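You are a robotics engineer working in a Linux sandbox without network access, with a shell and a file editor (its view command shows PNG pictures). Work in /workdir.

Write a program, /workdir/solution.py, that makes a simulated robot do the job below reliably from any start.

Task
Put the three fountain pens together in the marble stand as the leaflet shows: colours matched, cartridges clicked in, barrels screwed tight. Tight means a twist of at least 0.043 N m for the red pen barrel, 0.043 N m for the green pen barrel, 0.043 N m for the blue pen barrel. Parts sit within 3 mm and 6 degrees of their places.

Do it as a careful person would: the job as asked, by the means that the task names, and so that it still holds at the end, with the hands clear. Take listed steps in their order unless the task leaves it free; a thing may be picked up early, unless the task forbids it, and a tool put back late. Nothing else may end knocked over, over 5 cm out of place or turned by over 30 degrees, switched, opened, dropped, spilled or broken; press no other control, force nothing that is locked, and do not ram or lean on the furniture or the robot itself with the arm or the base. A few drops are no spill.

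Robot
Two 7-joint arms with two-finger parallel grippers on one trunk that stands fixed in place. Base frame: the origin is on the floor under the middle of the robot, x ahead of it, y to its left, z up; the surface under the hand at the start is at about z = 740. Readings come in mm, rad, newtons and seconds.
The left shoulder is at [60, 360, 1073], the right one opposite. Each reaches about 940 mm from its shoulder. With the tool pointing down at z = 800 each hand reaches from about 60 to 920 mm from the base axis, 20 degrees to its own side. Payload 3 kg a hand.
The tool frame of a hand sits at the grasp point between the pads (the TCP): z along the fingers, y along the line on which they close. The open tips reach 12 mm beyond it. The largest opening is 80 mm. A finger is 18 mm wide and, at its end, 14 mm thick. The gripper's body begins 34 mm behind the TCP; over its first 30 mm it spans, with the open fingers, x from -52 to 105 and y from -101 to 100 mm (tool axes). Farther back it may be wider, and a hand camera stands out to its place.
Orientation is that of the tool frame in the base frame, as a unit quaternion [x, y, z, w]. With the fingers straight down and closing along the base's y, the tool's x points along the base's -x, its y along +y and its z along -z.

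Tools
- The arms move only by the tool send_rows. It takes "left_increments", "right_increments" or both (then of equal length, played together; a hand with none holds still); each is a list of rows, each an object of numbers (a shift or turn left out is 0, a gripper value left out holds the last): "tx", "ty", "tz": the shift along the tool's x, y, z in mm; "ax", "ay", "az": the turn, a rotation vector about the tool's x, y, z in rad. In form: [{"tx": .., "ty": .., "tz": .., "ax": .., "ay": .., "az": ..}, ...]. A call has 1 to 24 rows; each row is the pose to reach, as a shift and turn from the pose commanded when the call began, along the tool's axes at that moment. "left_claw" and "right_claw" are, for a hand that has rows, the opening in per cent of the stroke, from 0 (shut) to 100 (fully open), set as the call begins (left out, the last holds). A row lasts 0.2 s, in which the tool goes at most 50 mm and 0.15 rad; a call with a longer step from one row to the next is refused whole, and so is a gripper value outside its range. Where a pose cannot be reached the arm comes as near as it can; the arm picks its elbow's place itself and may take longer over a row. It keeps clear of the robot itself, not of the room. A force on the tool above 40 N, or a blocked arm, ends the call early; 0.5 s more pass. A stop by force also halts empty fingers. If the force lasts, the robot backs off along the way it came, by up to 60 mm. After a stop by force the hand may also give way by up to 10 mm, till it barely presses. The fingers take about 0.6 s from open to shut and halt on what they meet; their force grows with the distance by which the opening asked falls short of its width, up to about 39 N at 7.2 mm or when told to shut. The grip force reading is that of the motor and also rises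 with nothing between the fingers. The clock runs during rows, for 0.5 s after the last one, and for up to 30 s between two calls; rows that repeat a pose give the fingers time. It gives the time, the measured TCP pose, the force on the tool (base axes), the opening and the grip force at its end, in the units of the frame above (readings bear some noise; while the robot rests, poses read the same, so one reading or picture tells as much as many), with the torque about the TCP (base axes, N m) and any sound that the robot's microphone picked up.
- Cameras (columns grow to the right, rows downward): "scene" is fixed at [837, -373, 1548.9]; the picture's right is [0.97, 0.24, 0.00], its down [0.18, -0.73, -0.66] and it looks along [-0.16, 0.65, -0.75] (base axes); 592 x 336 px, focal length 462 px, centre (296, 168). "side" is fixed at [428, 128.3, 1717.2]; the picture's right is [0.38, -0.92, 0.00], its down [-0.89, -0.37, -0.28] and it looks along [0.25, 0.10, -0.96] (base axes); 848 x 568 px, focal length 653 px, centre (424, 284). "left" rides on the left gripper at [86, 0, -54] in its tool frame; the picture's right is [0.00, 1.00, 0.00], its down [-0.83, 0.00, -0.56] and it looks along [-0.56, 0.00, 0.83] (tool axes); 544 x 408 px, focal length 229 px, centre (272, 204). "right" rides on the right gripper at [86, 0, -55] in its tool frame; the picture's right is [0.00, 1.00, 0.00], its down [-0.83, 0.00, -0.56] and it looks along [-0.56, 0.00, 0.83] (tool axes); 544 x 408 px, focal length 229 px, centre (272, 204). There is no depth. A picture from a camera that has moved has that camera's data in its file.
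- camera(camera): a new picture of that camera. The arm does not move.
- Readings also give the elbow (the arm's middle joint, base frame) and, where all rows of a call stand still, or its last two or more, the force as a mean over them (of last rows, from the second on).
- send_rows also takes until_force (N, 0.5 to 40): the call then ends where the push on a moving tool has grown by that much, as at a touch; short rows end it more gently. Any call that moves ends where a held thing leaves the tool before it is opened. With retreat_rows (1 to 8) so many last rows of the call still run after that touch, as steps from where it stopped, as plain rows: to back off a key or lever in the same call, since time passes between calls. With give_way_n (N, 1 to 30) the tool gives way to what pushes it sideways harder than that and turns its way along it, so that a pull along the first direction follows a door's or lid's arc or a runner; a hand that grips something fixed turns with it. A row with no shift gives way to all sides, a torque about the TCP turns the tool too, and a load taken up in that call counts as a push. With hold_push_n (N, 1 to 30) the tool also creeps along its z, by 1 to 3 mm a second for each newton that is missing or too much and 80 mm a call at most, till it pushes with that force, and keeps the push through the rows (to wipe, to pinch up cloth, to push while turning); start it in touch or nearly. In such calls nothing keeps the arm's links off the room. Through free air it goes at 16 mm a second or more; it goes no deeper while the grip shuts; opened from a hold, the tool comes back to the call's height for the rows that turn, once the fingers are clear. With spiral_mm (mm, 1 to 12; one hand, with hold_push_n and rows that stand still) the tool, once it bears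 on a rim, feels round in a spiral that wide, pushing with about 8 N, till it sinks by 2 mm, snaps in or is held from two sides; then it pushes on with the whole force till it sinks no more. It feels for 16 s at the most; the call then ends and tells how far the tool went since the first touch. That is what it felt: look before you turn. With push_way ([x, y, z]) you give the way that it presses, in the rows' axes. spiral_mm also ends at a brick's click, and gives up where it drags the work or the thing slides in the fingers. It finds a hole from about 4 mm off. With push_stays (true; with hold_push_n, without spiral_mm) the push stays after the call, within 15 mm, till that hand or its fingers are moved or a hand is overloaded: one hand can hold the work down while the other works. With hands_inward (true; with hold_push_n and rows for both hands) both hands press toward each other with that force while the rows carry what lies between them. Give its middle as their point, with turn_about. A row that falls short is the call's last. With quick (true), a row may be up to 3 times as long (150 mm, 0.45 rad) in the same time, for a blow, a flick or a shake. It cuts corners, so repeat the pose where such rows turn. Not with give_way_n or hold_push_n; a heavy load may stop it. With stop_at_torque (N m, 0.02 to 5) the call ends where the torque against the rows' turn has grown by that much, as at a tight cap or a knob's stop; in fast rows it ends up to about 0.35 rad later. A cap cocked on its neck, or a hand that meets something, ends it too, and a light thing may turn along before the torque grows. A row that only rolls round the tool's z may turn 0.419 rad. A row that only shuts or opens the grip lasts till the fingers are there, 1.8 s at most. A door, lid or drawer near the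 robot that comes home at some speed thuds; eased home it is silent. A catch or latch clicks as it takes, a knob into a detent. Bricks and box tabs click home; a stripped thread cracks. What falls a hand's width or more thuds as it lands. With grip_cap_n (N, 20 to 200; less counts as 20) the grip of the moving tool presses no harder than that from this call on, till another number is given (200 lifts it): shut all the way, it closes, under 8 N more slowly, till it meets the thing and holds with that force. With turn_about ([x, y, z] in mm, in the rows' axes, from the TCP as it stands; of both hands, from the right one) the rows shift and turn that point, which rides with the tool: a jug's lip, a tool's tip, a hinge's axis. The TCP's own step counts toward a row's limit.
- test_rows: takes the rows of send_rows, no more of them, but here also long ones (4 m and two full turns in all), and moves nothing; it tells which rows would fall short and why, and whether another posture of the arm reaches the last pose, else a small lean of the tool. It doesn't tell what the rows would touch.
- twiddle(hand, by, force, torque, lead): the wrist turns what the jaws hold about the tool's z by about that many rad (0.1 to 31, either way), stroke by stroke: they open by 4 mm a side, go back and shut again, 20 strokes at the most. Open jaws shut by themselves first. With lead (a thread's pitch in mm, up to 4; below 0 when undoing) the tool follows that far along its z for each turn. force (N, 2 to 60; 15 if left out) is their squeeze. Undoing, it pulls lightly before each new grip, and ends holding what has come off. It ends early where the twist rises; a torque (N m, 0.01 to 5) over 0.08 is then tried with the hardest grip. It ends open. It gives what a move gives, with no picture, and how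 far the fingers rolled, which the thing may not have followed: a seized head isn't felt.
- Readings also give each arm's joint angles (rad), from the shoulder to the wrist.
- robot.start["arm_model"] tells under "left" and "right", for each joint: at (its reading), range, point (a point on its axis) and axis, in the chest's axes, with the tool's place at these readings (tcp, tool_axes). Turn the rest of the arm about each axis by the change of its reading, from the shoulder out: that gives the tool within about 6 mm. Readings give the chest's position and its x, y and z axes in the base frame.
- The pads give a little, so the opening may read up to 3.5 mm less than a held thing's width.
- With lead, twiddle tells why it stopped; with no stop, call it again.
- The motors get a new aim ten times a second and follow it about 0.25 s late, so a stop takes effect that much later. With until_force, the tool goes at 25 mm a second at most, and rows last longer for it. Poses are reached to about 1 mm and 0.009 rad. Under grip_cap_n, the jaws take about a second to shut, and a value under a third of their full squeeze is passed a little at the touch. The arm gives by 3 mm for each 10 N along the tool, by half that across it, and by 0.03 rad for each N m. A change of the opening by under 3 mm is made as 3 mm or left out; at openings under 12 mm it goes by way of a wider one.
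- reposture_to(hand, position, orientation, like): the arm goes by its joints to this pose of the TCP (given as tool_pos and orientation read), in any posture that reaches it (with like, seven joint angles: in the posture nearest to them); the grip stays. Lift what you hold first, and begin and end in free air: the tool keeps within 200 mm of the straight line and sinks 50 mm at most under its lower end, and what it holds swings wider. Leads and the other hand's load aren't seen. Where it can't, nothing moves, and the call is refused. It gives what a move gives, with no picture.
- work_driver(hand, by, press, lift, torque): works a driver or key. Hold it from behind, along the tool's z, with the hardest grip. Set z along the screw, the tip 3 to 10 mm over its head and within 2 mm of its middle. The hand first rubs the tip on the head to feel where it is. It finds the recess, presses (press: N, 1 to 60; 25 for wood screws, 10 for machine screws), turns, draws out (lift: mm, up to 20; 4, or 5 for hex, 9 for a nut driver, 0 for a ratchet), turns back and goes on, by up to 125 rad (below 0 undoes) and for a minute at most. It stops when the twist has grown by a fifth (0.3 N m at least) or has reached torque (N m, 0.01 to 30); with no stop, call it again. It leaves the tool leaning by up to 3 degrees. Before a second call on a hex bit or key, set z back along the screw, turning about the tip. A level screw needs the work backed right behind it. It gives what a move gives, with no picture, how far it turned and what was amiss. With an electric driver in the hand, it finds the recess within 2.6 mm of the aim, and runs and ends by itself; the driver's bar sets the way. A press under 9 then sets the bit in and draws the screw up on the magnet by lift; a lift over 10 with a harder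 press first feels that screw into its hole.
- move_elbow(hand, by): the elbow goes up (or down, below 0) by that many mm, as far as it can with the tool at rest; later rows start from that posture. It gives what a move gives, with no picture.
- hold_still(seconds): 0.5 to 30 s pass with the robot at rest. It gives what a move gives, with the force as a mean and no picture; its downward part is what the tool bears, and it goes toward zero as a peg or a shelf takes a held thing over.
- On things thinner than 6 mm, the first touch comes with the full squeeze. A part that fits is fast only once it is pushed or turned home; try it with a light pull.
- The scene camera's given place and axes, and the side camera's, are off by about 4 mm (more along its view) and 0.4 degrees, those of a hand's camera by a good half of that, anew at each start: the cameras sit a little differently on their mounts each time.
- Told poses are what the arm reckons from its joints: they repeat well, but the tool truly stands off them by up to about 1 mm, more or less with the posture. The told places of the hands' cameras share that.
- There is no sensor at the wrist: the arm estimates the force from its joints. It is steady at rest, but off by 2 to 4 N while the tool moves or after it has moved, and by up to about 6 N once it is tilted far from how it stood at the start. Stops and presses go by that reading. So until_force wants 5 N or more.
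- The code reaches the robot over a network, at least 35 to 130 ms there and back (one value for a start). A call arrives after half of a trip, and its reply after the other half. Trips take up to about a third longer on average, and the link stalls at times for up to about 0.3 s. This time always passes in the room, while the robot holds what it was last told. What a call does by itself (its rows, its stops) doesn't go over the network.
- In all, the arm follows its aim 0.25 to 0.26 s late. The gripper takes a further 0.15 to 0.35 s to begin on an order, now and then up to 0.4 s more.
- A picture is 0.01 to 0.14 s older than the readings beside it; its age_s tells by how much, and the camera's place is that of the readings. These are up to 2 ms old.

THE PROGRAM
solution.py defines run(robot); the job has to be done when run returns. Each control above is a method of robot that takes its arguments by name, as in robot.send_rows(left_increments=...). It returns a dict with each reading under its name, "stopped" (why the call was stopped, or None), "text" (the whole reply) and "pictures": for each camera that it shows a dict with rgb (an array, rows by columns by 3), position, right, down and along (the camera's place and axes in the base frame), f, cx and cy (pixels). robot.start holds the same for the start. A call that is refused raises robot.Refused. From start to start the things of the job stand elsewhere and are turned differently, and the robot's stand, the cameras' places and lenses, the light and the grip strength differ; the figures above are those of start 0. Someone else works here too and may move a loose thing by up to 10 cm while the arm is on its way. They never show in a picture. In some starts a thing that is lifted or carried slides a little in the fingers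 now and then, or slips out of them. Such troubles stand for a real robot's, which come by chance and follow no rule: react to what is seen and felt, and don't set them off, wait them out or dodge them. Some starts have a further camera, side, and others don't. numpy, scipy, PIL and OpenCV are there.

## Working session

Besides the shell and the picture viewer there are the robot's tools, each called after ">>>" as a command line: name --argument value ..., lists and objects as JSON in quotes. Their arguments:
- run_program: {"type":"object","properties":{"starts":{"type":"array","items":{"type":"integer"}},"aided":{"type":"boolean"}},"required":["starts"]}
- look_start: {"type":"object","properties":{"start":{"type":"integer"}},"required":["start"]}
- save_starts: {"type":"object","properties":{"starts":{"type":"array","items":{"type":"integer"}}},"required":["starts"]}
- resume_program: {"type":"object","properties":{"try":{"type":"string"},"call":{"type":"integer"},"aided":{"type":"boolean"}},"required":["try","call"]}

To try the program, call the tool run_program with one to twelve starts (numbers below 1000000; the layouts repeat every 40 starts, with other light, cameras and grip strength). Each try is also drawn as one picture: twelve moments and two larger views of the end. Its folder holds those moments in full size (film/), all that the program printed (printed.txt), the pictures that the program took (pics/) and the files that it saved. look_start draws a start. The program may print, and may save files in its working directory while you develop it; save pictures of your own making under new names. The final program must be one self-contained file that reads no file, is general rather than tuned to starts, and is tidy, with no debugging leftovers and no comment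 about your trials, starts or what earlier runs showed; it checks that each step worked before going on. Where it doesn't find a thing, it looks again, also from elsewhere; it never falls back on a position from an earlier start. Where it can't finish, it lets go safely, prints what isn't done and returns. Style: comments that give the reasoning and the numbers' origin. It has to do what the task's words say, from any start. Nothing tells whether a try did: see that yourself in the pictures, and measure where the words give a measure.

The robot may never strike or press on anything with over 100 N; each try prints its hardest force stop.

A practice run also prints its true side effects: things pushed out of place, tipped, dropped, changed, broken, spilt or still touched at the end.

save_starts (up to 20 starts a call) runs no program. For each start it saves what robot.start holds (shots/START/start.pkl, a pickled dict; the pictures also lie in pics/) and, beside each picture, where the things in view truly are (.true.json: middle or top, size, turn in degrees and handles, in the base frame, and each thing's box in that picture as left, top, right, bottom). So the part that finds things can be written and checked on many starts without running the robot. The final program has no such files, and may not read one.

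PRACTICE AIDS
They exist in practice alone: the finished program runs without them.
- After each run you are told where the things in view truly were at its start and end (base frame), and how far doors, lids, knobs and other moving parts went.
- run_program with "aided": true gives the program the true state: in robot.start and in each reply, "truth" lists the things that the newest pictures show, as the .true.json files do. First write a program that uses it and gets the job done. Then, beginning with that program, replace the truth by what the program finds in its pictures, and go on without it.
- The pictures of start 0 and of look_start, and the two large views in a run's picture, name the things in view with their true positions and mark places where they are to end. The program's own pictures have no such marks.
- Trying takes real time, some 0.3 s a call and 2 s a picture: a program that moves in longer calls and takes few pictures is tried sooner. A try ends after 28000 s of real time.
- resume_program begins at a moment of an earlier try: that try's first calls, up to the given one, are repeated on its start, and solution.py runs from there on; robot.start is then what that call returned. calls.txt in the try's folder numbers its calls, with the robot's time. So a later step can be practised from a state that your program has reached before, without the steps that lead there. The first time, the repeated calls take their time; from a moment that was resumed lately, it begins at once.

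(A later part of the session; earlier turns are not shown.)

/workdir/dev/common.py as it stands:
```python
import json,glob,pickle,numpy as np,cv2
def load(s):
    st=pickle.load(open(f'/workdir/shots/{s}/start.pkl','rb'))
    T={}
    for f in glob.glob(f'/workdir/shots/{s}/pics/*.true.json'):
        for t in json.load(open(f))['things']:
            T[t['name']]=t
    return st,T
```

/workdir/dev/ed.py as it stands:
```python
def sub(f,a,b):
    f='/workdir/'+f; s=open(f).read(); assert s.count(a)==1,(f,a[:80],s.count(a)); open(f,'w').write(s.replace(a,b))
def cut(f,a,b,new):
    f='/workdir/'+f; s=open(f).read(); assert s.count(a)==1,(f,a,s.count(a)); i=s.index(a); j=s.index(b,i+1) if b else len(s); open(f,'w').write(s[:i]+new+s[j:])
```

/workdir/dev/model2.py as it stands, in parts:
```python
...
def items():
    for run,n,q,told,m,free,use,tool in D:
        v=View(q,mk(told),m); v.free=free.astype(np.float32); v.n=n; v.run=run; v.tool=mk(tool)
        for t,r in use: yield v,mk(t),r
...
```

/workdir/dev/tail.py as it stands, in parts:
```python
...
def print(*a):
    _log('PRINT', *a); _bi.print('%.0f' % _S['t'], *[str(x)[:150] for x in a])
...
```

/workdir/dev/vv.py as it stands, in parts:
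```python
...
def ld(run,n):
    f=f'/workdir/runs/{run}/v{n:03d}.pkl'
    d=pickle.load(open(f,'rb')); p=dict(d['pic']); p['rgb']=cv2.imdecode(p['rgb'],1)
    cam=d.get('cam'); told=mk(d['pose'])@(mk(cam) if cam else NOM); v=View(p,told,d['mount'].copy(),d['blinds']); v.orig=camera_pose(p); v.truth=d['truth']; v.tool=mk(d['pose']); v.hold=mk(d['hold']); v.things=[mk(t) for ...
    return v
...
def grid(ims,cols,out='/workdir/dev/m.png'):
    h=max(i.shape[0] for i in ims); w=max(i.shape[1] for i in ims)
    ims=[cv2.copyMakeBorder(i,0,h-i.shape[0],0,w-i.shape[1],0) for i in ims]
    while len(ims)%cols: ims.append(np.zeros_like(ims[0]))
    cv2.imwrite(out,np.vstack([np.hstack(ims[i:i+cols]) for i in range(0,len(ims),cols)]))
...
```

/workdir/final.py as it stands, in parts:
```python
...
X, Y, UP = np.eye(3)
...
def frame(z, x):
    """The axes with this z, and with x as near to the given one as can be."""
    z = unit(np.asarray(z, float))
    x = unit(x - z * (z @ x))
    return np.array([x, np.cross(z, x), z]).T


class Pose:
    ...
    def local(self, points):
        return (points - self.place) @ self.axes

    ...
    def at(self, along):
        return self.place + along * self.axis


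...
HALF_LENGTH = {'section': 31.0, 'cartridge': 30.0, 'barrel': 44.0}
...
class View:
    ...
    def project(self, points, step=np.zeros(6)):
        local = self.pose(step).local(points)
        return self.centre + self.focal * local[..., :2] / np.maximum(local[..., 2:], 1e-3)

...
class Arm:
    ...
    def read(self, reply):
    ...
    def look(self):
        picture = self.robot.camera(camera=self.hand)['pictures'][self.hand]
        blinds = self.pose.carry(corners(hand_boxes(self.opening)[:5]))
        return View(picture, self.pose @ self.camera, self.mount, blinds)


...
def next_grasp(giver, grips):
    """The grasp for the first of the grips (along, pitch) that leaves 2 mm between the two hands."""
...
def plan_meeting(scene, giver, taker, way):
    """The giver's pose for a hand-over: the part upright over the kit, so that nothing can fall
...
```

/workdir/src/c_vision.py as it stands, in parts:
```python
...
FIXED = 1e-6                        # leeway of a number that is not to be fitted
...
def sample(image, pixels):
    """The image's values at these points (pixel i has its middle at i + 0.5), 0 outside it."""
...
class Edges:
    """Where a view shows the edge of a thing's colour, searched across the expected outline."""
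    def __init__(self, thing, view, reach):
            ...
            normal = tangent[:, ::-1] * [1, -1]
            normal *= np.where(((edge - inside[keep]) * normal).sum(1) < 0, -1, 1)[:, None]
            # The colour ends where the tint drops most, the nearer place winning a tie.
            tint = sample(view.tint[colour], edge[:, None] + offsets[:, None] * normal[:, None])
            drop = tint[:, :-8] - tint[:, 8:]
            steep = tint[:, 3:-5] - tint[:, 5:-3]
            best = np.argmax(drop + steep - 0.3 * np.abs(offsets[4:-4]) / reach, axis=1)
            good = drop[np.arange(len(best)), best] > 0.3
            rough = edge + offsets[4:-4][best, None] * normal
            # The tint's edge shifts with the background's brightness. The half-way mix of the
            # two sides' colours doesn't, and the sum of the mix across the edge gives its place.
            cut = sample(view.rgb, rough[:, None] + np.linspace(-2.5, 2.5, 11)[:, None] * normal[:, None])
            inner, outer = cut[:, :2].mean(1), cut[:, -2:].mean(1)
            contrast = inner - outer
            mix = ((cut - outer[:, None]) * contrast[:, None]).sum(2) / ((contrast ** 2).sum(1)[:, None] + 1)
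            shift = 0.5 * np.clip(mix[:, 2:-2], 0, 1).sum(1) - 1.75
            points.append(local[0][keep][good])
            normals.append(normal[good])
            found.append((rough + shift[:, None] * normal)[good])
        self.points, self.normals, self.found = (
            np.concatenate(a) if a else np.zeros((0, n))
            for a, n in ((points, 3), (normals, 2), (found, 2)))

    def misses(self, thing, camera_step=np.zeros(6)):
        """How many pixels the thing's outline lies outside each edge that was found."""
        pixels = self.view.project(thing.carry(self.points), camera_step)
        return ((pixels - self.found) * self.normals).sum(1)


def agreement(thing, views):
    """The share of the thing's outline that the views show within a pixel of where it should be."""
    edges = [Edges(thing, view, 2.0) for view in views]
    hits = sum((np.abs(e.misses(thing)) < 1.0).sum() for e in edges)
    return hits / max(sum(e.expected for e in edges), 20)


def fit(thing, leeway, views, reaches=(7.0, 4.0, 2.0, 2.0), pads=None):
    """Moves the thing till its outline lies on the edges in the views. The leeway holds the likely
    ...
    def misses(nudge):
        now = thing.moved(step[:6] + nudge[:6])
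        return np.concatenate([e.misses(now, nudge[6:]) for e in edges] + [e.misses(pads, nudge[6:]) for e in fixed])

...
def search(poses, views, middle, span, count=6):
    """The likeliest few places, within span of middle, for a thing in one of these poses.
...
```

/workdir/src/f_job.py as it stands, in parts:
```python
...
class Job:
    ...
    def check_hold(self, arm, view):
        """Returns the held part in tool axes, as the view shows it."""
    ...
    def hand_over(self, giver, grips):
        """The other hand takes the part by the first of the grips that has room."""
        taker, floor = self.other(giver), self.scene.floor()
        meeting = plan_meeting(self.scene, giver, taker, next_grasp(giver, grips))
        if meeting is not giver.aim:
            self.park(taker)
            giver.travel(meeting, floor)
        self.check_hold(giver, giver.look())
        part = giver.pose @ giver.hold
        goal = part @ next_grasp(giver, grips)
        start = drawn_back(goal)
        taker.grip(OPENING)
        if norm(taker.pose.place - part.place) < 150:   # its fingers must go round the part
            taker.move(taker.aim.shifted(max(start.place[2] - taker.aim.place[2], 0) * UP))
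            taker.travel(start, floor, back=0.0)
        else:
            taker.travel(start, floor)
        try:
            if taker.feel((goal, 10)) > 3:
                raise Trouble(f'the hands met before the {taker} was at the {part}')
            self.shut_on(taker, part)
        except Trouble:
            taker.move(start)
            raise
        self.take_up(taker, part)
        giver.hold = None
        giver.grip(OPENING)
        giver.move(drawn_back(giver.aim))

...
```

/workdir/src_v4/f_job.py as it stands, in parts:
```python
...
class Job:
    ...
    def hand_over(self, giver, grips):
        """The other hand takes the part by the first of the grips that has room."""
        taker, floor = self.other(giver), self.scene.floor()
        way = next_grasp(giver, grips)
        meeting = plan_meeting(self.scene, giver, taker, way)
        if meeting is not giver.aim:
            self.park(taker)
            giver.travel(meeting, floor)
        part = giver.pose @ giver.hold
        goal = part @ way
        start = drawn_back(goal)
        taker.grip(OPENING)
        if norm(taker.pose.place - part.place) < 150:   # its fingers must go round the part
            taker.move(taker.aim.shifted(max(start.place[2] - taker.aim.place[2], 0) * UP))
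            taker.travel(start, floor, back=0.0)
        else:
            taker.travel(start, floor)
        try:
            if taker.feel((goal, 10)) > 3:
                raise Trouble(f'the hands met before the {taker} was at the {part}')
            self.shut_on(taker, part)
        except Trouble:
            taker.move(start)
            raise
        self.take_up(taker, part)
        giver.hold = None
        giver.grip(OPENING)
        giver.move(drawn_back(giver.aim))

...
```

View /workdir/dev/m.png

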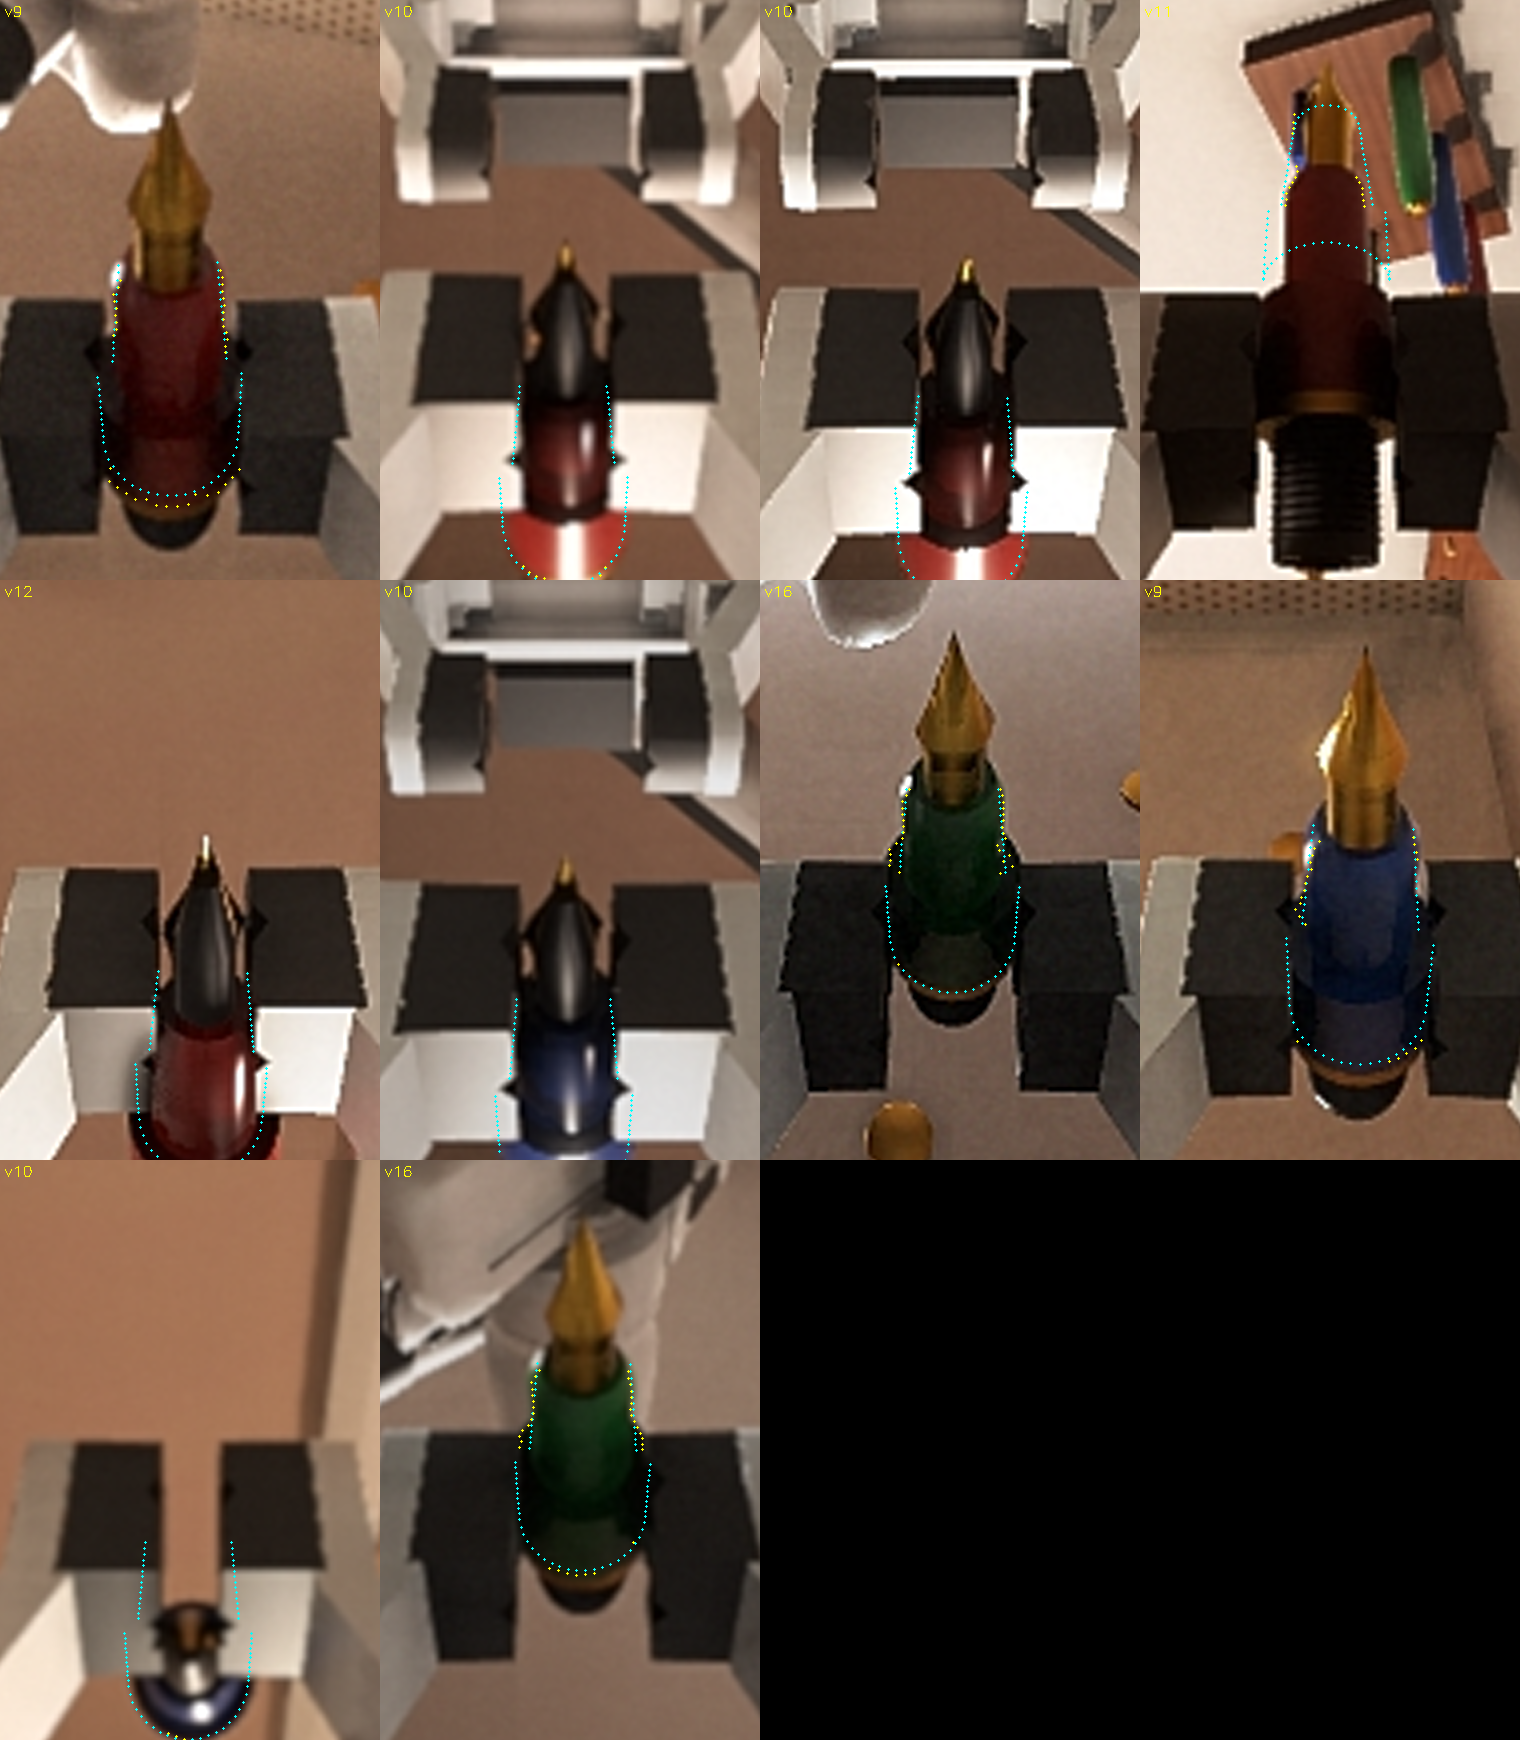

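```bash
cd /workdir/dev; python3 - <<'E'
from ed import *
sub('src/f_job.py','''        meeting = plan_meeting(self.scene, giver, taker, next_grasp(giver, grips))
''','''        way = next_grasp(giver, grips)
        meeting = plan_meeting(self.scene, giver, taker, way)
''')
sub('src/f_job.py','''        self.check_hold(giver, giver.look())
        part = giver.pose @ giver.hold
        goal = part @ next_grasp(giver, grips)
''','''        part = giver.pose @ giver.hold
        goal = part @ way
''')
E
cat > lg.sh <<'E'
# usage: lg.sh run t0 t1 [width]
awk -v a=$2 -v b=$3 '$1>=a && $1<=b' /workdir/runs/$1/log.txt | grep -v '#[0-9]*       [lr] ' | grep -v ' have \(stand\|[a-z]* barrel@.*80[45]\|[a-z]* cartridge@.*77[45]\)' | cut -c1-${4:-150} | sed 's/  */ /g'
E
sh lg.sh 034_start1056 165 380; echo; sh lg.sh 034_start1056 800 905
```

```text
 168.0 #90 took green section@[-0.8 0. 19.6]/[ -0. -0. -100.]
 170.1 #92 insert left hand [764.3 138.5 816.2] z[ 0. 0. -100.] x[-100. 0. -0.]
 179.8 #98 look left v18
 179.8 #98 took green section@[-4.6 -0. 19. ]/[ 23. 0. -97.]
 179.8 #98 hold green section@[-4.6 -0.1 19. ]/[ 23. 0. -97.] agree 0.82 
 179.8 #98 insert left hand [765.3 138.5 816.1] z[ 22. 6. -97.] x[94. 25. 23.]
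 185.2 #101 look left v19
 185.2 #101 hold green section@[-4.5 -0.2 18.9]/[ 23. 0. -97.] agree 0.79 
 185.2 #101 mouth [764.6 137.5 801.9] off [0. 0. 5.]
 188.5 #103 look left v20
 188.5 #103 hold green section@[-4.6 -0. 19. ]/[ 23. 0. -97.] agree 0.71 
 188.5 #103 mouth [765. 138. 802.] off [0. 0. 5.]
 204.4 #108 let_go left hand [section, green]
 206.3 #111 look left v21
 206.3 #111 confirm NO green section@[765.3 137.9 796.7]/[ 0. 1. 100.] moved [ 0. 0. -0.2] a 0.11 l 0.53 
 206.3 #111 PRINT the green section is not in its pen
 209.5 #115 survey
 214.5 #118 look left v22
 216.6 #120 look left v23
 220.8 #123 look left v24
 220.8 #123 have green barrel@[634.9 36.6 806. ]/[ -1. 0. 100.] 
 220.8 #123 have blue barrel@[624.6 -9.5 806. ]/[ -0. 0. 100.] 
 220.8 #123 have red cartridge@[576.8 -1.9 776. ]/[ -0. -0. 100.] 
 220.8 #123 have blue cartridge@[586. 47.4 776. ]/[ -0. -0. 100.] 
 220.8 #123 have blue section@[673.7 337.4 762.3]/[82. 57. 0.] 
 220.8 #123 have red section@[795.5 199.8 798. ]/[ 0. 0. 100.] 
 220.8 #123 seek [section, green]
 226.8 #125 look left v25
 229.0 #127 look left v26
 233.2 #130 look left v27
 233.2 #130 have green barrel@[634.9 36.6 806. ]/[ -1. 0. 100.] 
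 233.2 #130 have blue barrel@[624.6 -9.5 806. ]/[ -0. 0. 100.] 
 233.2 #130 have red cartridge@[576.8 -1.9 776. ]/[ -0. -0. 100.] 
 233.2 #130 have blue cartridge@[586. 47.4 776. ]/[ -0. -0. 100.] 
 233.2 #130 have blue section@[673.7 337.4 762.3]/[82. 57. 0.] 
 233.2 #130 have red section@[795.5 199.8 798. ]/[ 0. 0. 100.] 
 236.0 #132 look left v28
 238.2 #134 look left v29
 242.4 #137 look left v30
 242.4 #137 have green barrel@[634.9 36.6 806. ]/[ -1. 0. 100.] 
 242.4 #137 have blue barrel@[624.6 -9.5 806. ]/[ -0. 0. 100.] 
 242.4 #137 have red cartridge@[576.8 -1.9 776. ]/[ -0. -0. 100.] 
 242.4 #137 have blue cartridge@[586. 47.4 776. ]/[ -0. -0. 100.] 
 242.4 #137 have blue section@[673.7 337.4 762.3]/[82. 57. 0.] 
 242.4 #137 have green section@[765.7 138.7 798. ]/[ 0. 0. 100.] 
 242.4 #137 have red section@[795.5 199.8 798. ]/[ 0. 0. 100.] 
 242.4 #137 pick [section, blue]
 242.4 #137 -> plan_fetch [left hand, [ 3.4 -0. 10. ] z[-100. 0. -0.] x[ 0. -0. -100.]] 1.5s
 253.2 #141 look left v31
 253.2 #141 confirm OK blue section@[672.1 336.9 762.4]/[85. 53. 0.] moved [-1.6 -0.6 0.1] a 0.97 l 1.00 
 253.2 #141 confirm OK blue section@[672. 336.9 762.4]/[85. 52. 0.] moved [-0. -0. 0.1] a 0.97 l 1.00 
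 257.7 #143 look left v32
 257.7 #143 confirm OK blue section@[670.8 335.6 762.5]/[85. 53. 0.] moved [-1.2 -1.3 0.2] a 0.73 l 1.00 
 260.6 #145 took blue section@[9.8 0. 3.6]/[-100. -0. -0.]
 262.3 #146 hand_over left hand [[-11.00, 1.57], [-13.00, 1.57], [-15.00, 1.57], [10.00, 1.57]..8]
 262.3 #146 -> plan_meeting [ 561.2 83.4 1018.8] z[-34. -94. -0.] x[ 0. 0. -100.] 1.2s
 271.8 #150 look left v33
 271.8 #150 hold blue section@[8.7 0.1 2.9]/[-100. -0. -0.] agree 0.79 
 283.1 #156 took blue section@[-11.1 0. 3.2]/[-100. -0. 0.]
 285.2 #158 hand_over right hand [[16.10, 0.00], [18.10, 0.00], [30.00, 0.00], [32.00, 0.00]..10]
 285.2 #158 -> plan_meeting [559.3 77.3 997.6] z[34. 94. -0.] x[ -0. -0. -100.] 0.9s
 285.2 #159 look right v34
 285.2 #159 hold blue section@[-12.4 -0. 1.8]/[-100. -0. -1.] agree 0.35 
 297.1 #166 took blue section@[-0.3 0. 19.5]/[ -0. -0. -100.]
 299.2 #168 insert left hand [735.5 77.6 817.5] z[ 0. 0. -100.] x[-100. 0. -0.]
 309.4 #174 look left v35
 309.4 #174 hold blue section@[-0.6 0. 19.5]/[ 0. -0. -100.] agree 0.82 
 309.4 #174 mouth [735.6 77.5 802.5] off [0. 0. 5.]
 312.6 #176 look left v36
 312.6 #176 hold blue section@[-0.5 0.1 19.5]/[ -0. -0. -100.] agree 0.89 
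 312.6 #176 mouth [735. 77.1 802.3] off [0. 0. 5.]
 318.4 #177 let_go left hand [section, blue]
 320.3 #180 look left v37
 320.3 #180 confirm OK blue section@[735.3 77.1 796.5]/[ -1. 0. 100.] moved [-0. -0.1 -0.6] a 0.35 l 1.00 
 320.3 #180 pick [cartridge, red]
 320.3 #180 -> plan_fetch [left hand, [-0.7 0. 27.3] z[ 21. 0. -98.] x[-98. 0. -21.]] 1.2s
 326.1 #183 look left v38
 326.1 #183 confirm OK red cartridge@[575. -2.4 776. ]/[ -0. 0. 100.] moved [-1.9 -0.4 0. ] a 0.98 l 0.92 
 326.1 #183 confirm OK red cartridge@[575. -2.4 776. ]/[ -0. 0. 100.] moved [ 0. -0. 0.] a 0.96 l 0.92 
 329.4 #185 look left v39
 329.4 #185 confirm OK red cartridge@[574.7 -2.2 775.2]/[ 0. 0. 100.] moved [-0.3 0.1 0.1] a 0.89 l 0.97 
 332.4 #187 took red cartridge@[ 5. 0. 27.1]/[-21. -0. -98.]
 334.4 #188 insert left hand [794.4 199.3 873.6] z[ 21. 0. -98.] x[-98. 0. -21.]
 337.9 #191 look left v40
 337.9 #191 hold red cartridge@[ 5. 0.2 26.8]/[-21. -0. -98.] agree 0.99 
 337.9 #191 confirm OK red section@[795.5 199.5 797.3]/[ 1. -0. 100.] moved [ 0.1 -0. 0.7] a 0.31 l 0.95 
 337.9 #191 mouth [795.9 199.5 827.5] off [ 0.5 -0. -18. ]
 340.9 #193 look left v41
 340.9 #193 hold red cartridge@[ 5. 0.2 26.8]/[-21. -0. -98.] agree 0.99 
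 340.9 #193 confirm OK red section@[795.1 199. 796.6]/[ 0. 0. 100.] moved [-0. -0.3 0.1] a 0.28 l 1.00 
 340.9 #193 mouth [795.2 199. 827.5] off [ 0.1 -0.3 -18. ]
 344.6 #194 click left hand [cartridge, red]
 349.2 #197 let_go left hand [cartridge, red]
 351.5 #200 look left v42
 351.5 #200 confirm OK red cartridge@[795.4 199.2 845. ]/[ 0. -0. 100.] moved [ 0.1 -0.1 -0.4] a 0.92 l 1.00 
 351.5 #200 seek [cartridge, green]
 354.2 #203 look left v43
 356.4 #205 look left v44
 360.6 #208 look left v45
 360.6 #208 have green barrel@[634.9 36.6 806. ]/[ -1. 0. 100.] 
 360.6 #208 have blue barrel@[624.6 -9.5 806. ]/[ -0. 0. 100.] 
 360.6 #208 have blue cartridge@[586. 47.4 776. ]/[ -0. -0. 100.] 
 360.6 #208 have green section@[765.5 138.2 796.5]/[ 0. 0. 100.] 
 360.6 #208 have red cartridge@[795.3 199.3 845.4]/[ 0. 0. 100.] 
 360.6 #208 have red section@[795.3 199.3 796.4]/[ 0. 0. 100.] 
 360.6 #208 have blue section@[735.8 77. 796.5]/[ 0. 0. 100.] 
 362.9 #210 look left v46
 365.0 #212 look left v47
 369.2 #215 look left v48
 369.2 #215 have green barrel@[634.9 36.6 806. ]/[ -1. 0. 100.] 
 369.2 #215 have blue barrel@[624.6 -9.5 806. ]/[ -0. 0. 100.] 
 369.2 #215 have blue cartridge@[586. 47.4 776. ]/[ -0. -0. 100.] 
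 369.2 #215 have green section@[765.5 138.2 796.5]/[ 0. 0. 100.] 
 369.2 #215 have red cartridge@[795.3 199.3 845.4]/[ 0. 0. 100.] 
 369.2 #215 have red section@[795.3 199.3 796.4]/[ 0. 0. 100.] 
 369.2 #215 have blue section@[735.8 77. 796.5]/[ 0. 0. 100.] 
 372.7 #218 look left v49
 374.9 #220 look left v50
 379.1 #223 look left v51
 379.1 #223 have green barrel@[634.9 36.6 806. ]/[ -1. 0. 100.] 
 379.1 #223 have blue barrel@[624.6 -9.5 806. ]/[ -0. 0. 100.] 
 379.1 #223 have blue cartridge@[586. 47.4 776. ]/[ -0. -0. 100.] 
 379.1 #223 have green section@[765.5 138.2 796.5]/[ 0. 0. 100.] 
 379.1 #223 have red cartridge@[795.3 199.3 845.4]/[ 0. 0. 100.] 
 379.1 #223 have red section@[795.3 199.3 796.4]/[ 0. 0. 100.] 
 379.1 #223 have blue section@[735.8 77. 796.5]/[ 0. 0. 100.] 
 379.1 #223 pick [cartridge, green]
 379.1 #223 PRINT no hand can bring the green cartridge to its socket

 801.0 #465 look left v101
 801.0 #465 took blue barrel@[-0.1 0. 36.7]/[ 12. -0. -99.]
 801.0 #465 hold blue barrel@[-0.1 0.6 36.7]/[ 12. -0. -99.] agree 0.80 
 812.1 #471 took blue barrel@[-24.9 0. 3.1]/[-100. 0. -0.]
 814.0 #473 hand_over right hand [[25.00, 0.00], [27.00, 0.00], [43.00, 0.00], [45.00, 0.00]..10]
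 814.0 #473 -> plan_meeting [ 638.4 155.3 1049.6] z[34. 94. -1.] x[ -0. -1. -100.] 1.0s
 814.0 #474 look right v102
 814.0 #474 hold blue barrel@[-24.9 0.1 3.1]/[-100. -0. -0.] agree 0.72 
 827.7 #480 took blue barrel@[ 0.1 0. 28.1]/[ -0. -0. -100.]
 829.6 #482 insert left hand [735.9 76.9 890.8] z[ 0. -0. -100.] x[-50. 87. -0.]
 837.8 #487 look left v103
 837.8 #487 hold blue barrel@[-5.2 -0. 24.6]/[ 5. -0. -100.] agree 0.59 
 837.8 #487 confirm OK blue cartridge@[735.6 77. 845.3]/[ -1. 1. 100.] moved [-0.4 0.4 -0.3] a 1.00 l 0.95 
 837.8 #487 mouth [735.3 77.3 875.6] off [-0.7 0.7 13. ]
 840.5 #489 look left v104
 840.5 #489 took blue barrel@[-2.4 0. 24. ]/[ 2. -0. -100.]
 840.5 #489 hold blue barrel@[-2.4 0.1 24. ]/[ 2. -0. -100.] agree 0.63 
 840.5 #489 insert left hand [735. 78.3 886.6] z[ -1. 1. -100.] x[-50. 87. 2.]
 842.6 #492 look left v105
 842.6 #492 hold blue barrel@[-5.5 -0.1 24.5]/[ 5. -0. -100.] agree 0.52 
 842.6 #492 confirm OK blue cartridge@[735.7 77.3 845.1]/[ -1. 1. 100.] moved [-0.4 0.4 -0.4] a 0.99 l 0.95 
 842.6 #492 mouth [735.4 77.7 875.5] off [-0.7 0.8 13. ]
 845.3 #494 look left v106
 845.3 #494 took blue barrel@[-5.3 -0. 22.4]/[ 12. 0. -99.]
 845.3 #494 hold blue barrel@[-5.3 -0.2 22.4]/[ 12. 0. -99.] agree 0.61 
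 845.3 #494 insert left hand [738.5 77.6 885.4] z[ 12. 3. -99.] x[96. 26. 12.]
 850.4 #498 look left v107
 850.4 #498 took blue barrel@[-4.5 -0. 23.9]/[ 5. 0. -100.]
 850.4 #498 hold blue barrel@[-4.5 -0.1 23.9]/[ 5. 0. -100.] agree 0.79 
 850.4 #498 insert left hand [734.5 79.7 886.5] z[ -3. 4. -100.] x[-50. 86. 5.]
 854.6 #501 look left v108
 854.6 #501 hold blue barrel@[-5.5 -0.1 24.5]/[ 5. -0. -100.] agree 0.62 
 854.6 #501 confirm OK blue cartridge@[735.6 77.3 845.1]/[ -1. 1. 100.] moved [-0.4 0.5 -0.4] a 0.99 l 0.96 
 854.6 #501 mouth [735.3 77.6 875.5] off [-0.6 0.8 13. ]
 857.2 #503 look left v109
 857.2 #503 hold blue barrel@[-5.6 -0.1 24.3]/[ 6. 0. -100.] agree 0.49 
 857.2 #503 confirm OK blue cartridge@[736. 76. 845.7]/[ 1. -2. 100.] moved [ 0.3 -1.1 0.1] a 0.90 l 0.88 
 857.2 #503 mouth [736.2 75.3 875.6] off [ 0.5 -1.8 13. ]
 864.3 #505 PRINT the blue barrel found nothing to rest on
 867.7 #509 survey
 870.5 #512 look left v110
 872.7 #514 look left v111
 877.0 #517 look left v112
 877.0 #517 have green barrel@[635.3 36.3 806. ]/[ -0. 0. 100.] 
 877.0 #517 have blue cartridge@[735.9 77.9 847. ]/[ 0. 0. 100.] 
 877.0 #517 have red cartridge@[795.8 200. 847. ]/[ 0. 0. 100.] 
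 877.0 #517 have green section@[765.8 138.9 798. ]/[ 0. 0. 100.] 
 877.0 #517 have red barrel@[795.8 200. 864. ]/[ 0. 0. 100.] 
 877.0 #517 have blue section@[735.9 77.9 798. ]/[ 0. 0. 100.] 
 877.0 #517 have red section@[795.8 200. 798. ]/[ 0. 0. 100.] 
 877.0 #517 insert left hand [734.2 80.7 888.1] z[ -3. 4. -100.] x[-50. 86. 5.]
 880.1 #519 look left v113
 880.1 #519 hold blue barrel@[-5.8 -0.1 24.8]/[ 6. 0. -100.] agree 0.53 
 880.1 #519 confirm NO blue cartridge@[735.7 77. 846.4]/[ 0. 0. 100.] moved [0. 0. 0.] a 0.00 l 0.00 
 880.1 #519 mouth [735.7 77. 876.4] off [ 0. 0. 13.]
 882.7 #521 look left v114
 882.7 #521 took blue barrel@[-6.9 -0. 23.2]/[ 13. 0. -99.]
 882.7 #521 hold blue barrel@[-6.9 -0.2 23.2]/[ 13. 0. -99.] agree 0.58 
 882.7 #521 insert left hand [739.5 78.1 887.3] z[ 12. 3. -99.] x[96. 26. 13.]
 887.8 #525 look left v115
 887.8 #525 took blue barrel@[-5.6 -0. 24.8]/[ 4. 0. -100.]
 887.8 #525 hold blue barrel@[-5.6 -0.2 24.8]/[ 4. 0. -100.] agree 0.79 
 887.8 #525 insert left hand [733.5 80.9 888.4] z[ -2. 4. -100.] x[-50. 87. 4.]
 891.9 #528 look left v116
 891.9 #528 took blue barrel@[-8.2 -0. 23.8]/[ 13. 0. -99.]
 891.9 #528 hold blue barrel@[-8.2 -0.3 23.8]/[ 13. 0. -99.] agree 0.49 
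 891.9 #528 insert left hand [733.2 81.4 888. ] z[ -6. 11. -99.] x[-50. 86. 13.]
 893.2 #530 look left v117
 893.2 #530 hold blue barrel@[-7.7 -0.3 23.7]/[ 12. 0. -99.] agree 0.72 
 893.2 #530 confirm NO blue cartridge@[737.8 74.8 846.9]/[ 4. -6. 100.] moved [ 1.7 -2.6 0.6] a 0.13 l 0.00 
 893.2 #530 mouth [736.1 77.3 876.3] off [ 0. 0. 13.]
 895.8 #532 look left v118
 895.8 #532 hold blue barrel@[-7.3 -0.3 23.8]/[ 11. 0. -99.] agree 0.72 
 895.8 #532 confirm NO blue cartridge@[737. 77.6 846. ]/[ 2. 2. 100.] moved [ 0.9 1.1 -0.1] a 0.29 l 0.24 
 895.8 #532 mouth [736.1 76.5 876. ] off [ 0. 0. 13.]
 903.0 #534 PRINT the blue barrel found nothing to rest on
```

```bash
cd /workdir/dev; sh lg.sh 034_start1056 0 30; grep 'have green cartridge' ../runs/034_start1056/log.txt | head -3; sh lg.sh 034_start1056 760 802; python3 vv.py 034_start1056 4 3 210,130,335,380 100 101 103 104 105 107 109 21
```

```text
 0.0 #0 survey
 8.7 #3 look left v1
 11.6 #5 look left v2
 15.8 #8 look left v3
 15.8 #8 calibrate left hand
 18.9 #10 look left v4
 21.5 #12 look left v5
 24.0 #14 look left v6
 24.0 #14 mount [0. 1.3 1.8] [ 0.1 -1. -0.3]
 24.0 #14 have red section@[699.4 295.9 761.4]/[87. 49. 0.] 
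 24.0 #14 have green section@[645.1 380.4 761.4]/[84. 55. 0.] 
 24.0 #14 have blue section@[672. 338.3 761.4]/[85. 52. 0.] 
 24.0 #14 pick [section, red]
 24.0 #14 -> plan_fetch [left hand, [ 4.8 0.4 10. ] z[-100. -9. -0.] x[ 0. 0. -100.]] 1.5s
 379.1 #223   have green cartridge@[643.1  12.4 774.5]/[ -0.  -0. 100.] 
 394.6 #234   have green cartridge@[643.1  12.4 774.5]/[ -0.  -0. 100.] 
 412.6 #245   have green cartridge@[643.1  12.4 774.5]/[ -0.  -0. 100.] 
 767.5 #444 look left v95
 767.5 #444 height ('barrel', 'red') 859.95 sunk 2.75
 767.5 #444 let_go left hand [barrel, red]
 769.5 #447 look left v96
 769.5 #447 confirm OK red barrel@[794.7 197.5 863.9]/[ -1. -3. 100.] moved [-0.8 -2.2 1.2] a 0.89 l 0.87 
 769.5 #447 pick [barrel, blue]
 769.5 #447 -> plan_fetch [left hand, [ 0. 0. 28.4] z[ 0. 0. -100.] x[-87. -50. 0.]] 1.8s
 776.3 #451 look left v97
 776.3 #451 confirm OK blue barrel@[624.9 -11.2 806.2]/[ -0. -0. 100.] moved [ 0.3 1. -0. ] a 0.78 l 0.96 
 776.3 #451 confirm OK blue barrel@[624.9 -11.1 806.2]/[ -0. -0. 100.] moved [ 0. 0. -0.] a 0.78 l 0.96 
 780.7 #453 look left v98
 780.7 #453 confirm OK blue barrel@[624.5 -11.6 804.8]/[ 0. -0. 100.] moved [-0.5 -0.5 0.1] a 0.72 l 0.97 
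 784.1 #455 took blue barrel@[-0.2 0. 28.2]/[ -0. -0. -100.]
 786.5 #456 insert left hand [735.5 77.8 890.9] z[ 0. -0. -100.] x[-50. 87. -0.]
 790.4 #459 look left v99
 790.4 #459 hold blue barrel@[-1.2 -0.1 29.1]/[ -0. 0. -100.] agree 0.80 
 790.4 #459 confirm OK blue cartridge@[735.5 77.3 845.3]/[ -1. 1. 100.] moved [-0.4 0.4 -0.4] a 1.00 l 0.92 
 790.4 #459 mouth [735.3 77.5 875.7] off [-0.6 0.6 13. ]
 793.1 #461 look left v100
 793.1 #461 took blue barrel@[-2. -0. 43.6]/[ 12. 0. -99.]
 793.1 #461 hold blue barrel@[-2. -0.1 43.6]/[ 12. 0. -99.] agree 0.83 
 793.1 #461 hand_over left hand [[-25.00, 1.57], [-27.00, 1.57], [-29.00, 1.57], [5.00, 1.57]..8]
 793.1 #461 -> plan_meeting [ 641.1 163.1 1110.6] z[ -4. -12. -99.] x[-34. -93. 12.] 1.3s
 801.0 #465 look left v101
 801.0 #465 took blue barrel@[-0.1 0. 36.7]/[ 12. -0. -99.]
 801.0 #465 hold blue barrel@[-0.1 0.6 36.7]/[ 12. -0. -99.] agree 0.80 
```

View /workdir/dev/m.png

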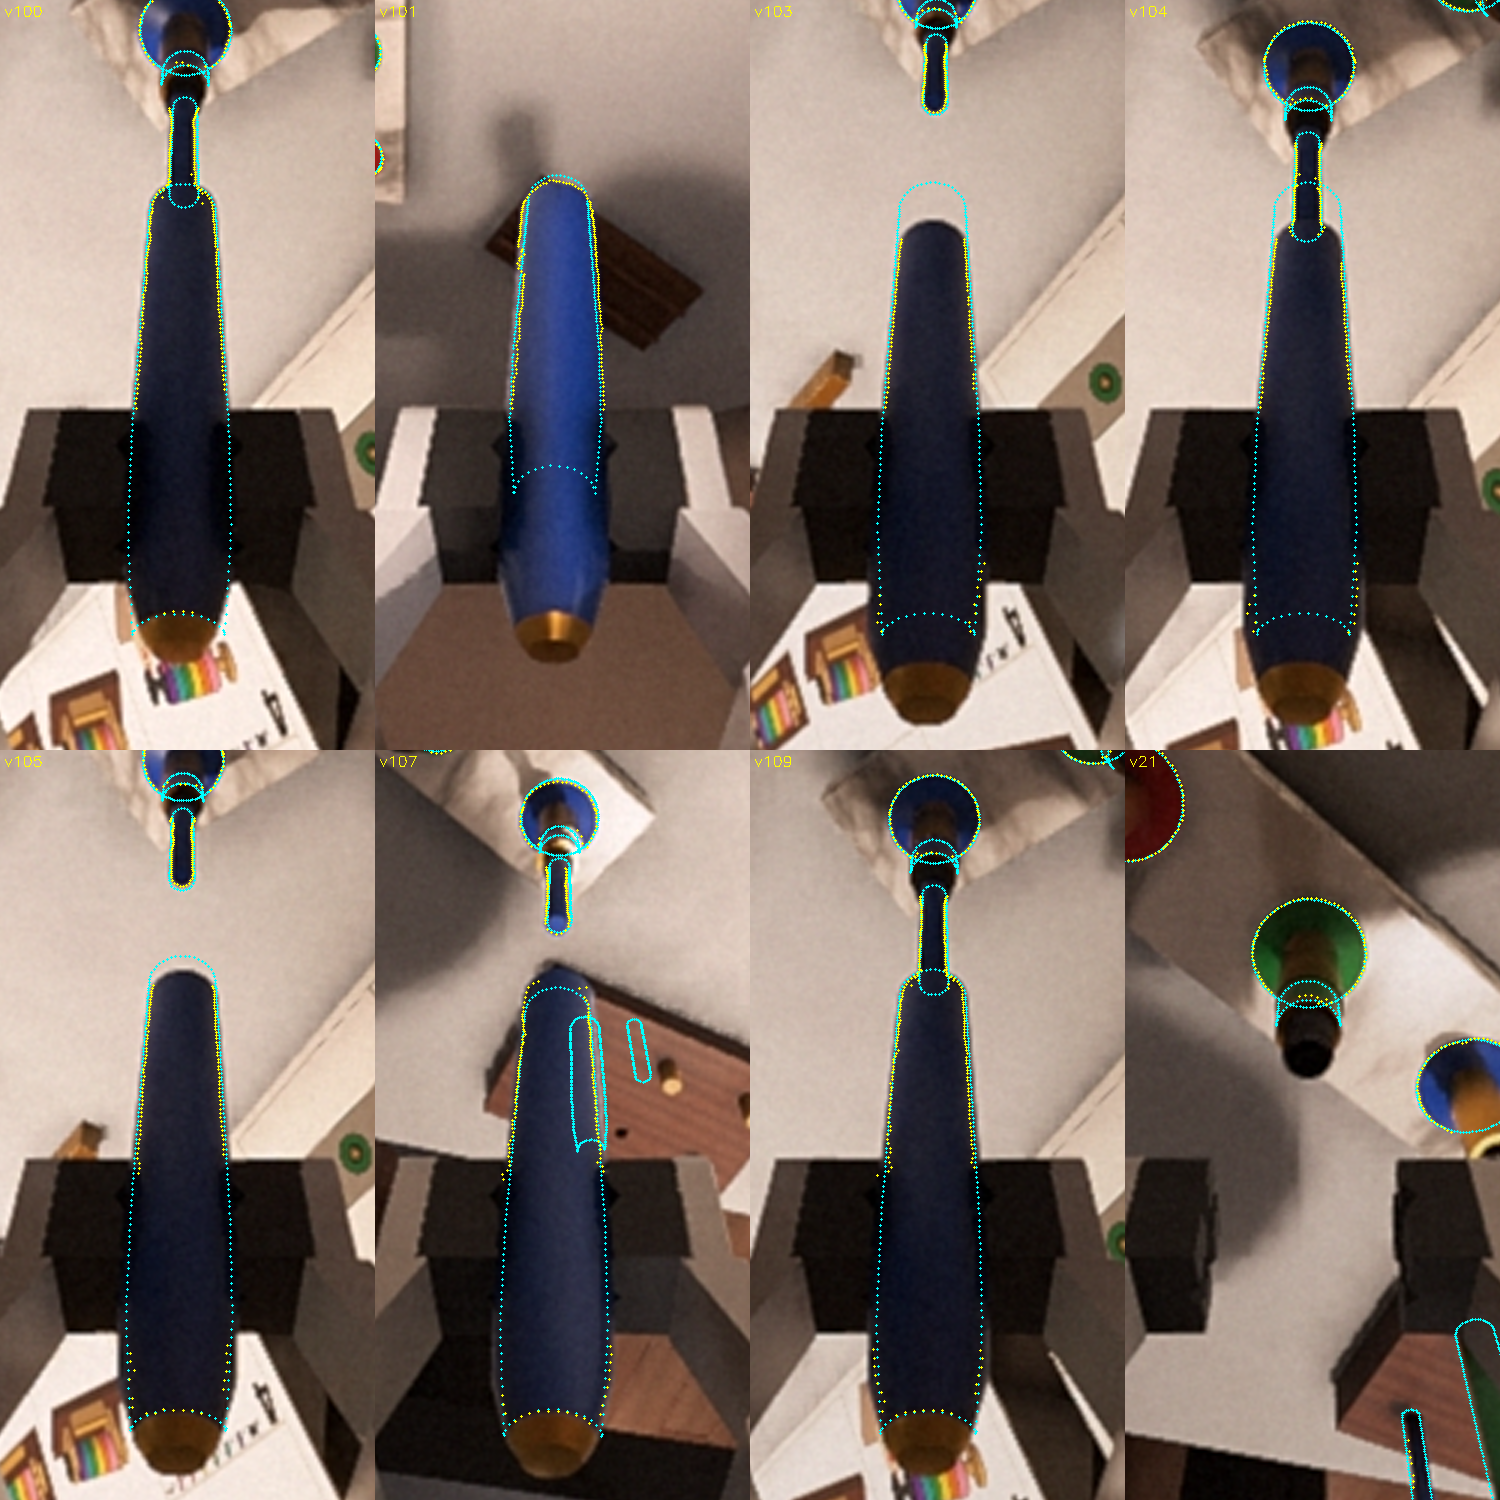

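```bash
cd /workdir/dev; cat > c1.py <<'E'
from vv import *
from common import load
run=sys.argv[1]; S,T=load(int(run.split('start')[1])%40); nm=sys.argv[2]; P=np.array(T[nm]['centre'],float); ims=[];tn=[]
for n in sys.argv[3:]:
    v=ld(run,int(n)); c=v.project(P[None])[0].astype(int); print(n,c)
    if not(0<c[0]<544 and 0<c[1]<408): continue
    pad=lambda a:cv2.copyMakeBorder(a,60,60,60,60,0)[c[1]+20:c[1]+100,c[0]+20:c[0]+100]
    ims.append(cv2.resize(pad(v.rgb[...,::-1].astype(np.uint8)),None,fx=3.5,fy=3.5,interpolation=cv2.INTER_CUBIC))
    tn.append(cv2.resize(pad((np.dstack([v.tint[k] for k in ('blue','green','red')])*255).astype(np.uint8)),None,fx=3.5,fy=3.5,interpolation=cv2.INTER_NEAREST))
    print(v.rgb[c[1]-1:c[1]+2,c[0]-1:c[0]+2].mean((0,1)))
grid(ims+tn,len(ims))
E
python3 c1.py 034_start1056 'green ink cartridge' 1 2 3 4 5 6; for f in ../runs/03[34]*/log.txt; do echo $(echo $f | cut -c9-21) $(awk '/ pick| pull_stand| seek/{exit} / have /{n++} END{print n}' $f); done | tr '\n' ';'
```

```text
1 [108 144]
[41.33 45.67 18.56]
2 [ 101 -149]
3 [184 239]
[35.33 29.22  8.78]
4 [138 295]
[17.56 12.22  9.56]
5 [-156    5]
6 [ 333 -892]
033_start1007 10;033_start1009 7;033_start1015 10;033_start1016 10;033_start1017 10;033_start1018 10;033_start1019 10;033_start1020 10;033_start1021 10;033_start1022 10;033_start1023 10;033_start1035 10;034_start1000 10;034_start1001 10;034_start1002 10;034_start1003 10;034_start1004 10;034_start1005 10;034_start1006 10;034_start1008 10;034_start1010 10;034_start1011 10;034_start1012 8;034_start1056 9;
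```

View /workdir/dev/m.png

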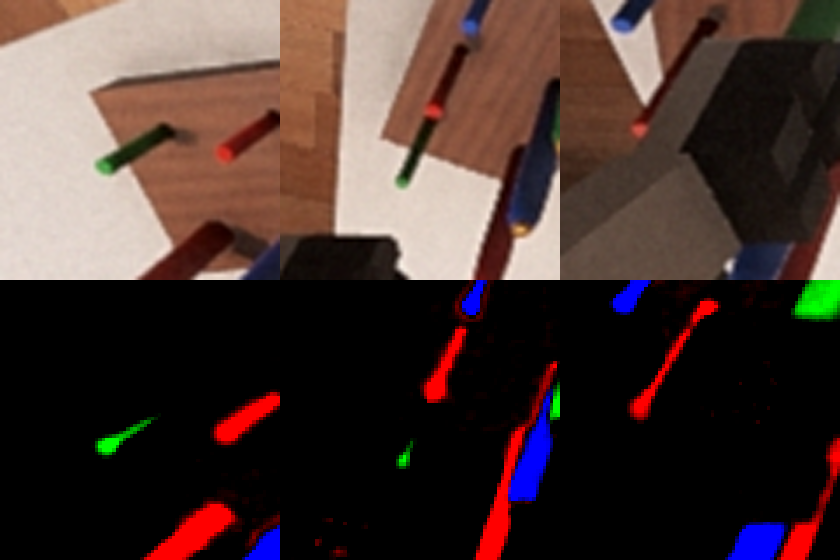

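```bash
cd /workdir/dev; cat > hset.py <<'E'
from vv import *
import re,os
def held_views(pattern='../runs/03[34]*'):
    for run in sorted(glob.glob(pattern)):
        run=os.path.basename(run)
        L=open(f'/workdir/runs/{run}/log.txt').read()
        seen=set()
        for m in re.finditer(r' pick \[(\w+), (\w+)\]((?:(?! pick ).)*)',L,re.S):
            if (m[1],m[2]) in seen: continue
            seen.add((m[1],m[2])); b=m[3]
            if ' insert ' not in b: continue
            pre,post=b.split(' insert ',1)
            if 'PRINT' in pre or pre.count(' took ')!=(3 if m[1]=='section' else 1) and not run.startswith('033'): continue
            ns=re.findall(r'look \w+ v(\d+)',post)[:2]
            if re.search(r'v%s\n[^\n]* took'%ns[0],post): ns=ns[:1]
            for n in ns:
                v=ld(run,int(n)); v.run=run
                if v.hold: yield v
if __name__=='__main__':
    R={}
    for v in held_views():
        h=v.tool@v.hold; s=fit(h,np.array([1,.3,1.5,.005,.015,FIXED]),[v],(12.,7.,4.,2.,2.)); e=Edges(s,v,2.)
        R.setdefault(h.kind,[]).append([agreement(s,[v]),np.median(e.misses(s)),*((s.at(-HALF_LENGTH[h.kind])-h.at(-HALF_LENGTH[h.kind]))@frame(UP,v.tool.axes[:,0]))])
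    for k,r in R.items(): print(k,len(r)); print(np.vstack([np.mean(r,0),np.std(r,0),np.min(r,0),np.max(r,0)]))
E
python3 hset.py; cp ../src/c_vision.py /tmp/c1.py
python3 - <<'E'
from ed import *
cut('src/c_vision.py',"            rough = edge + offsets[4:-4][best, None] * normal","        self.points, self.normals",'''            spot = edge + offsets[4:-4][best, None] * normal
            # The tint's edge shifts with the background's brightness. The half-way mix of the
            # two sides' colours doesn't, and the sum of the mix across the edge gives its place.
            for _ in range(2):
                cut = sample(view.rgb, spot[:, None] + np.linspace(-2.5, 2.5, 11)[:, None] * normal[:, None])
                inner, outer = cut[:, :2].mean(1), cut[:, -2:].mean(1)
                contrast = inner - outer
                mix = ((cut - outer[:, None]) * contrast[:, None]).sum(2) / ((contrast ** 2).sum(1)[:, None] + 1)
                spot = spot + (0.5 * np.clip(mix[:, 2:-2], 0, 1).sum(1, keepdims=True) - 1.75) * normal
            points.append(local[0][keep][good])
            normals.append(normal[good])
            found.append(spot[good])
''')
E
python3 hset.py; cp ../src/c_vision.py /tmp/c2.py
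```

```text
section 93
[[ 0.81 -0.    0.1  -0.04  0.17]
 [ 0.06  0.13  0.49  0.11  0.97]
 [ 0.65 -0.29 -1.41 -0.3  -1.36]
 [ 0.93  0.44  1.12  0.27  3.66]]
cartridge 113
[[ 0.96  0.12  0.15 -0.04  0.52]
 [ 0.05  0.16  0.43  0.12  0.49]
 [ 0.75 -0.26 -0.9  -0.32 -0.96]
 [ 1.    0.55  1.15  0.31  1.7 ]]
barrel 114
[[ 0.82  0.06 -0.27 -0.09 -0.33]
 [ 0.07  0.18  0.54  0.36  0.52]
 [ 0.62 -0.38 -1.65 -1.02 -2.29]
 [ 0.91  0.78  1.1   0.66  0.95]]
section 93
[[ 0.78 -0.04  0.2  -0.04  0.23]
 [ 0.07  0.12  0.45  0.12  0.96]
 [ 0.58 -0.32 -1.37 -0.31 -1.26]
 [ 0.88  0.24  1.14  0.37  3.69]]
cartridge 113
[[ 0.95  0.12  0.15 -0.04  0.5 ]
 [ 0.06  0.14  0.41  0.12  0.47]
 [ 0.73 -0.28 -0.75 -0.31 -0.91]
 [ 1.    0.45  1.21  0.29  1.83]]
barrel 114
[[ 0.79  0.01 -0.15 -0.1  -0.23]
 [ 0.08  0.14  0.54  0.37  0.52]
 [ 0.54 -0.42 -1.67 -1.06 -2.28]
 [ 0.91  0.4   1.21  0.71  0.94]]
```

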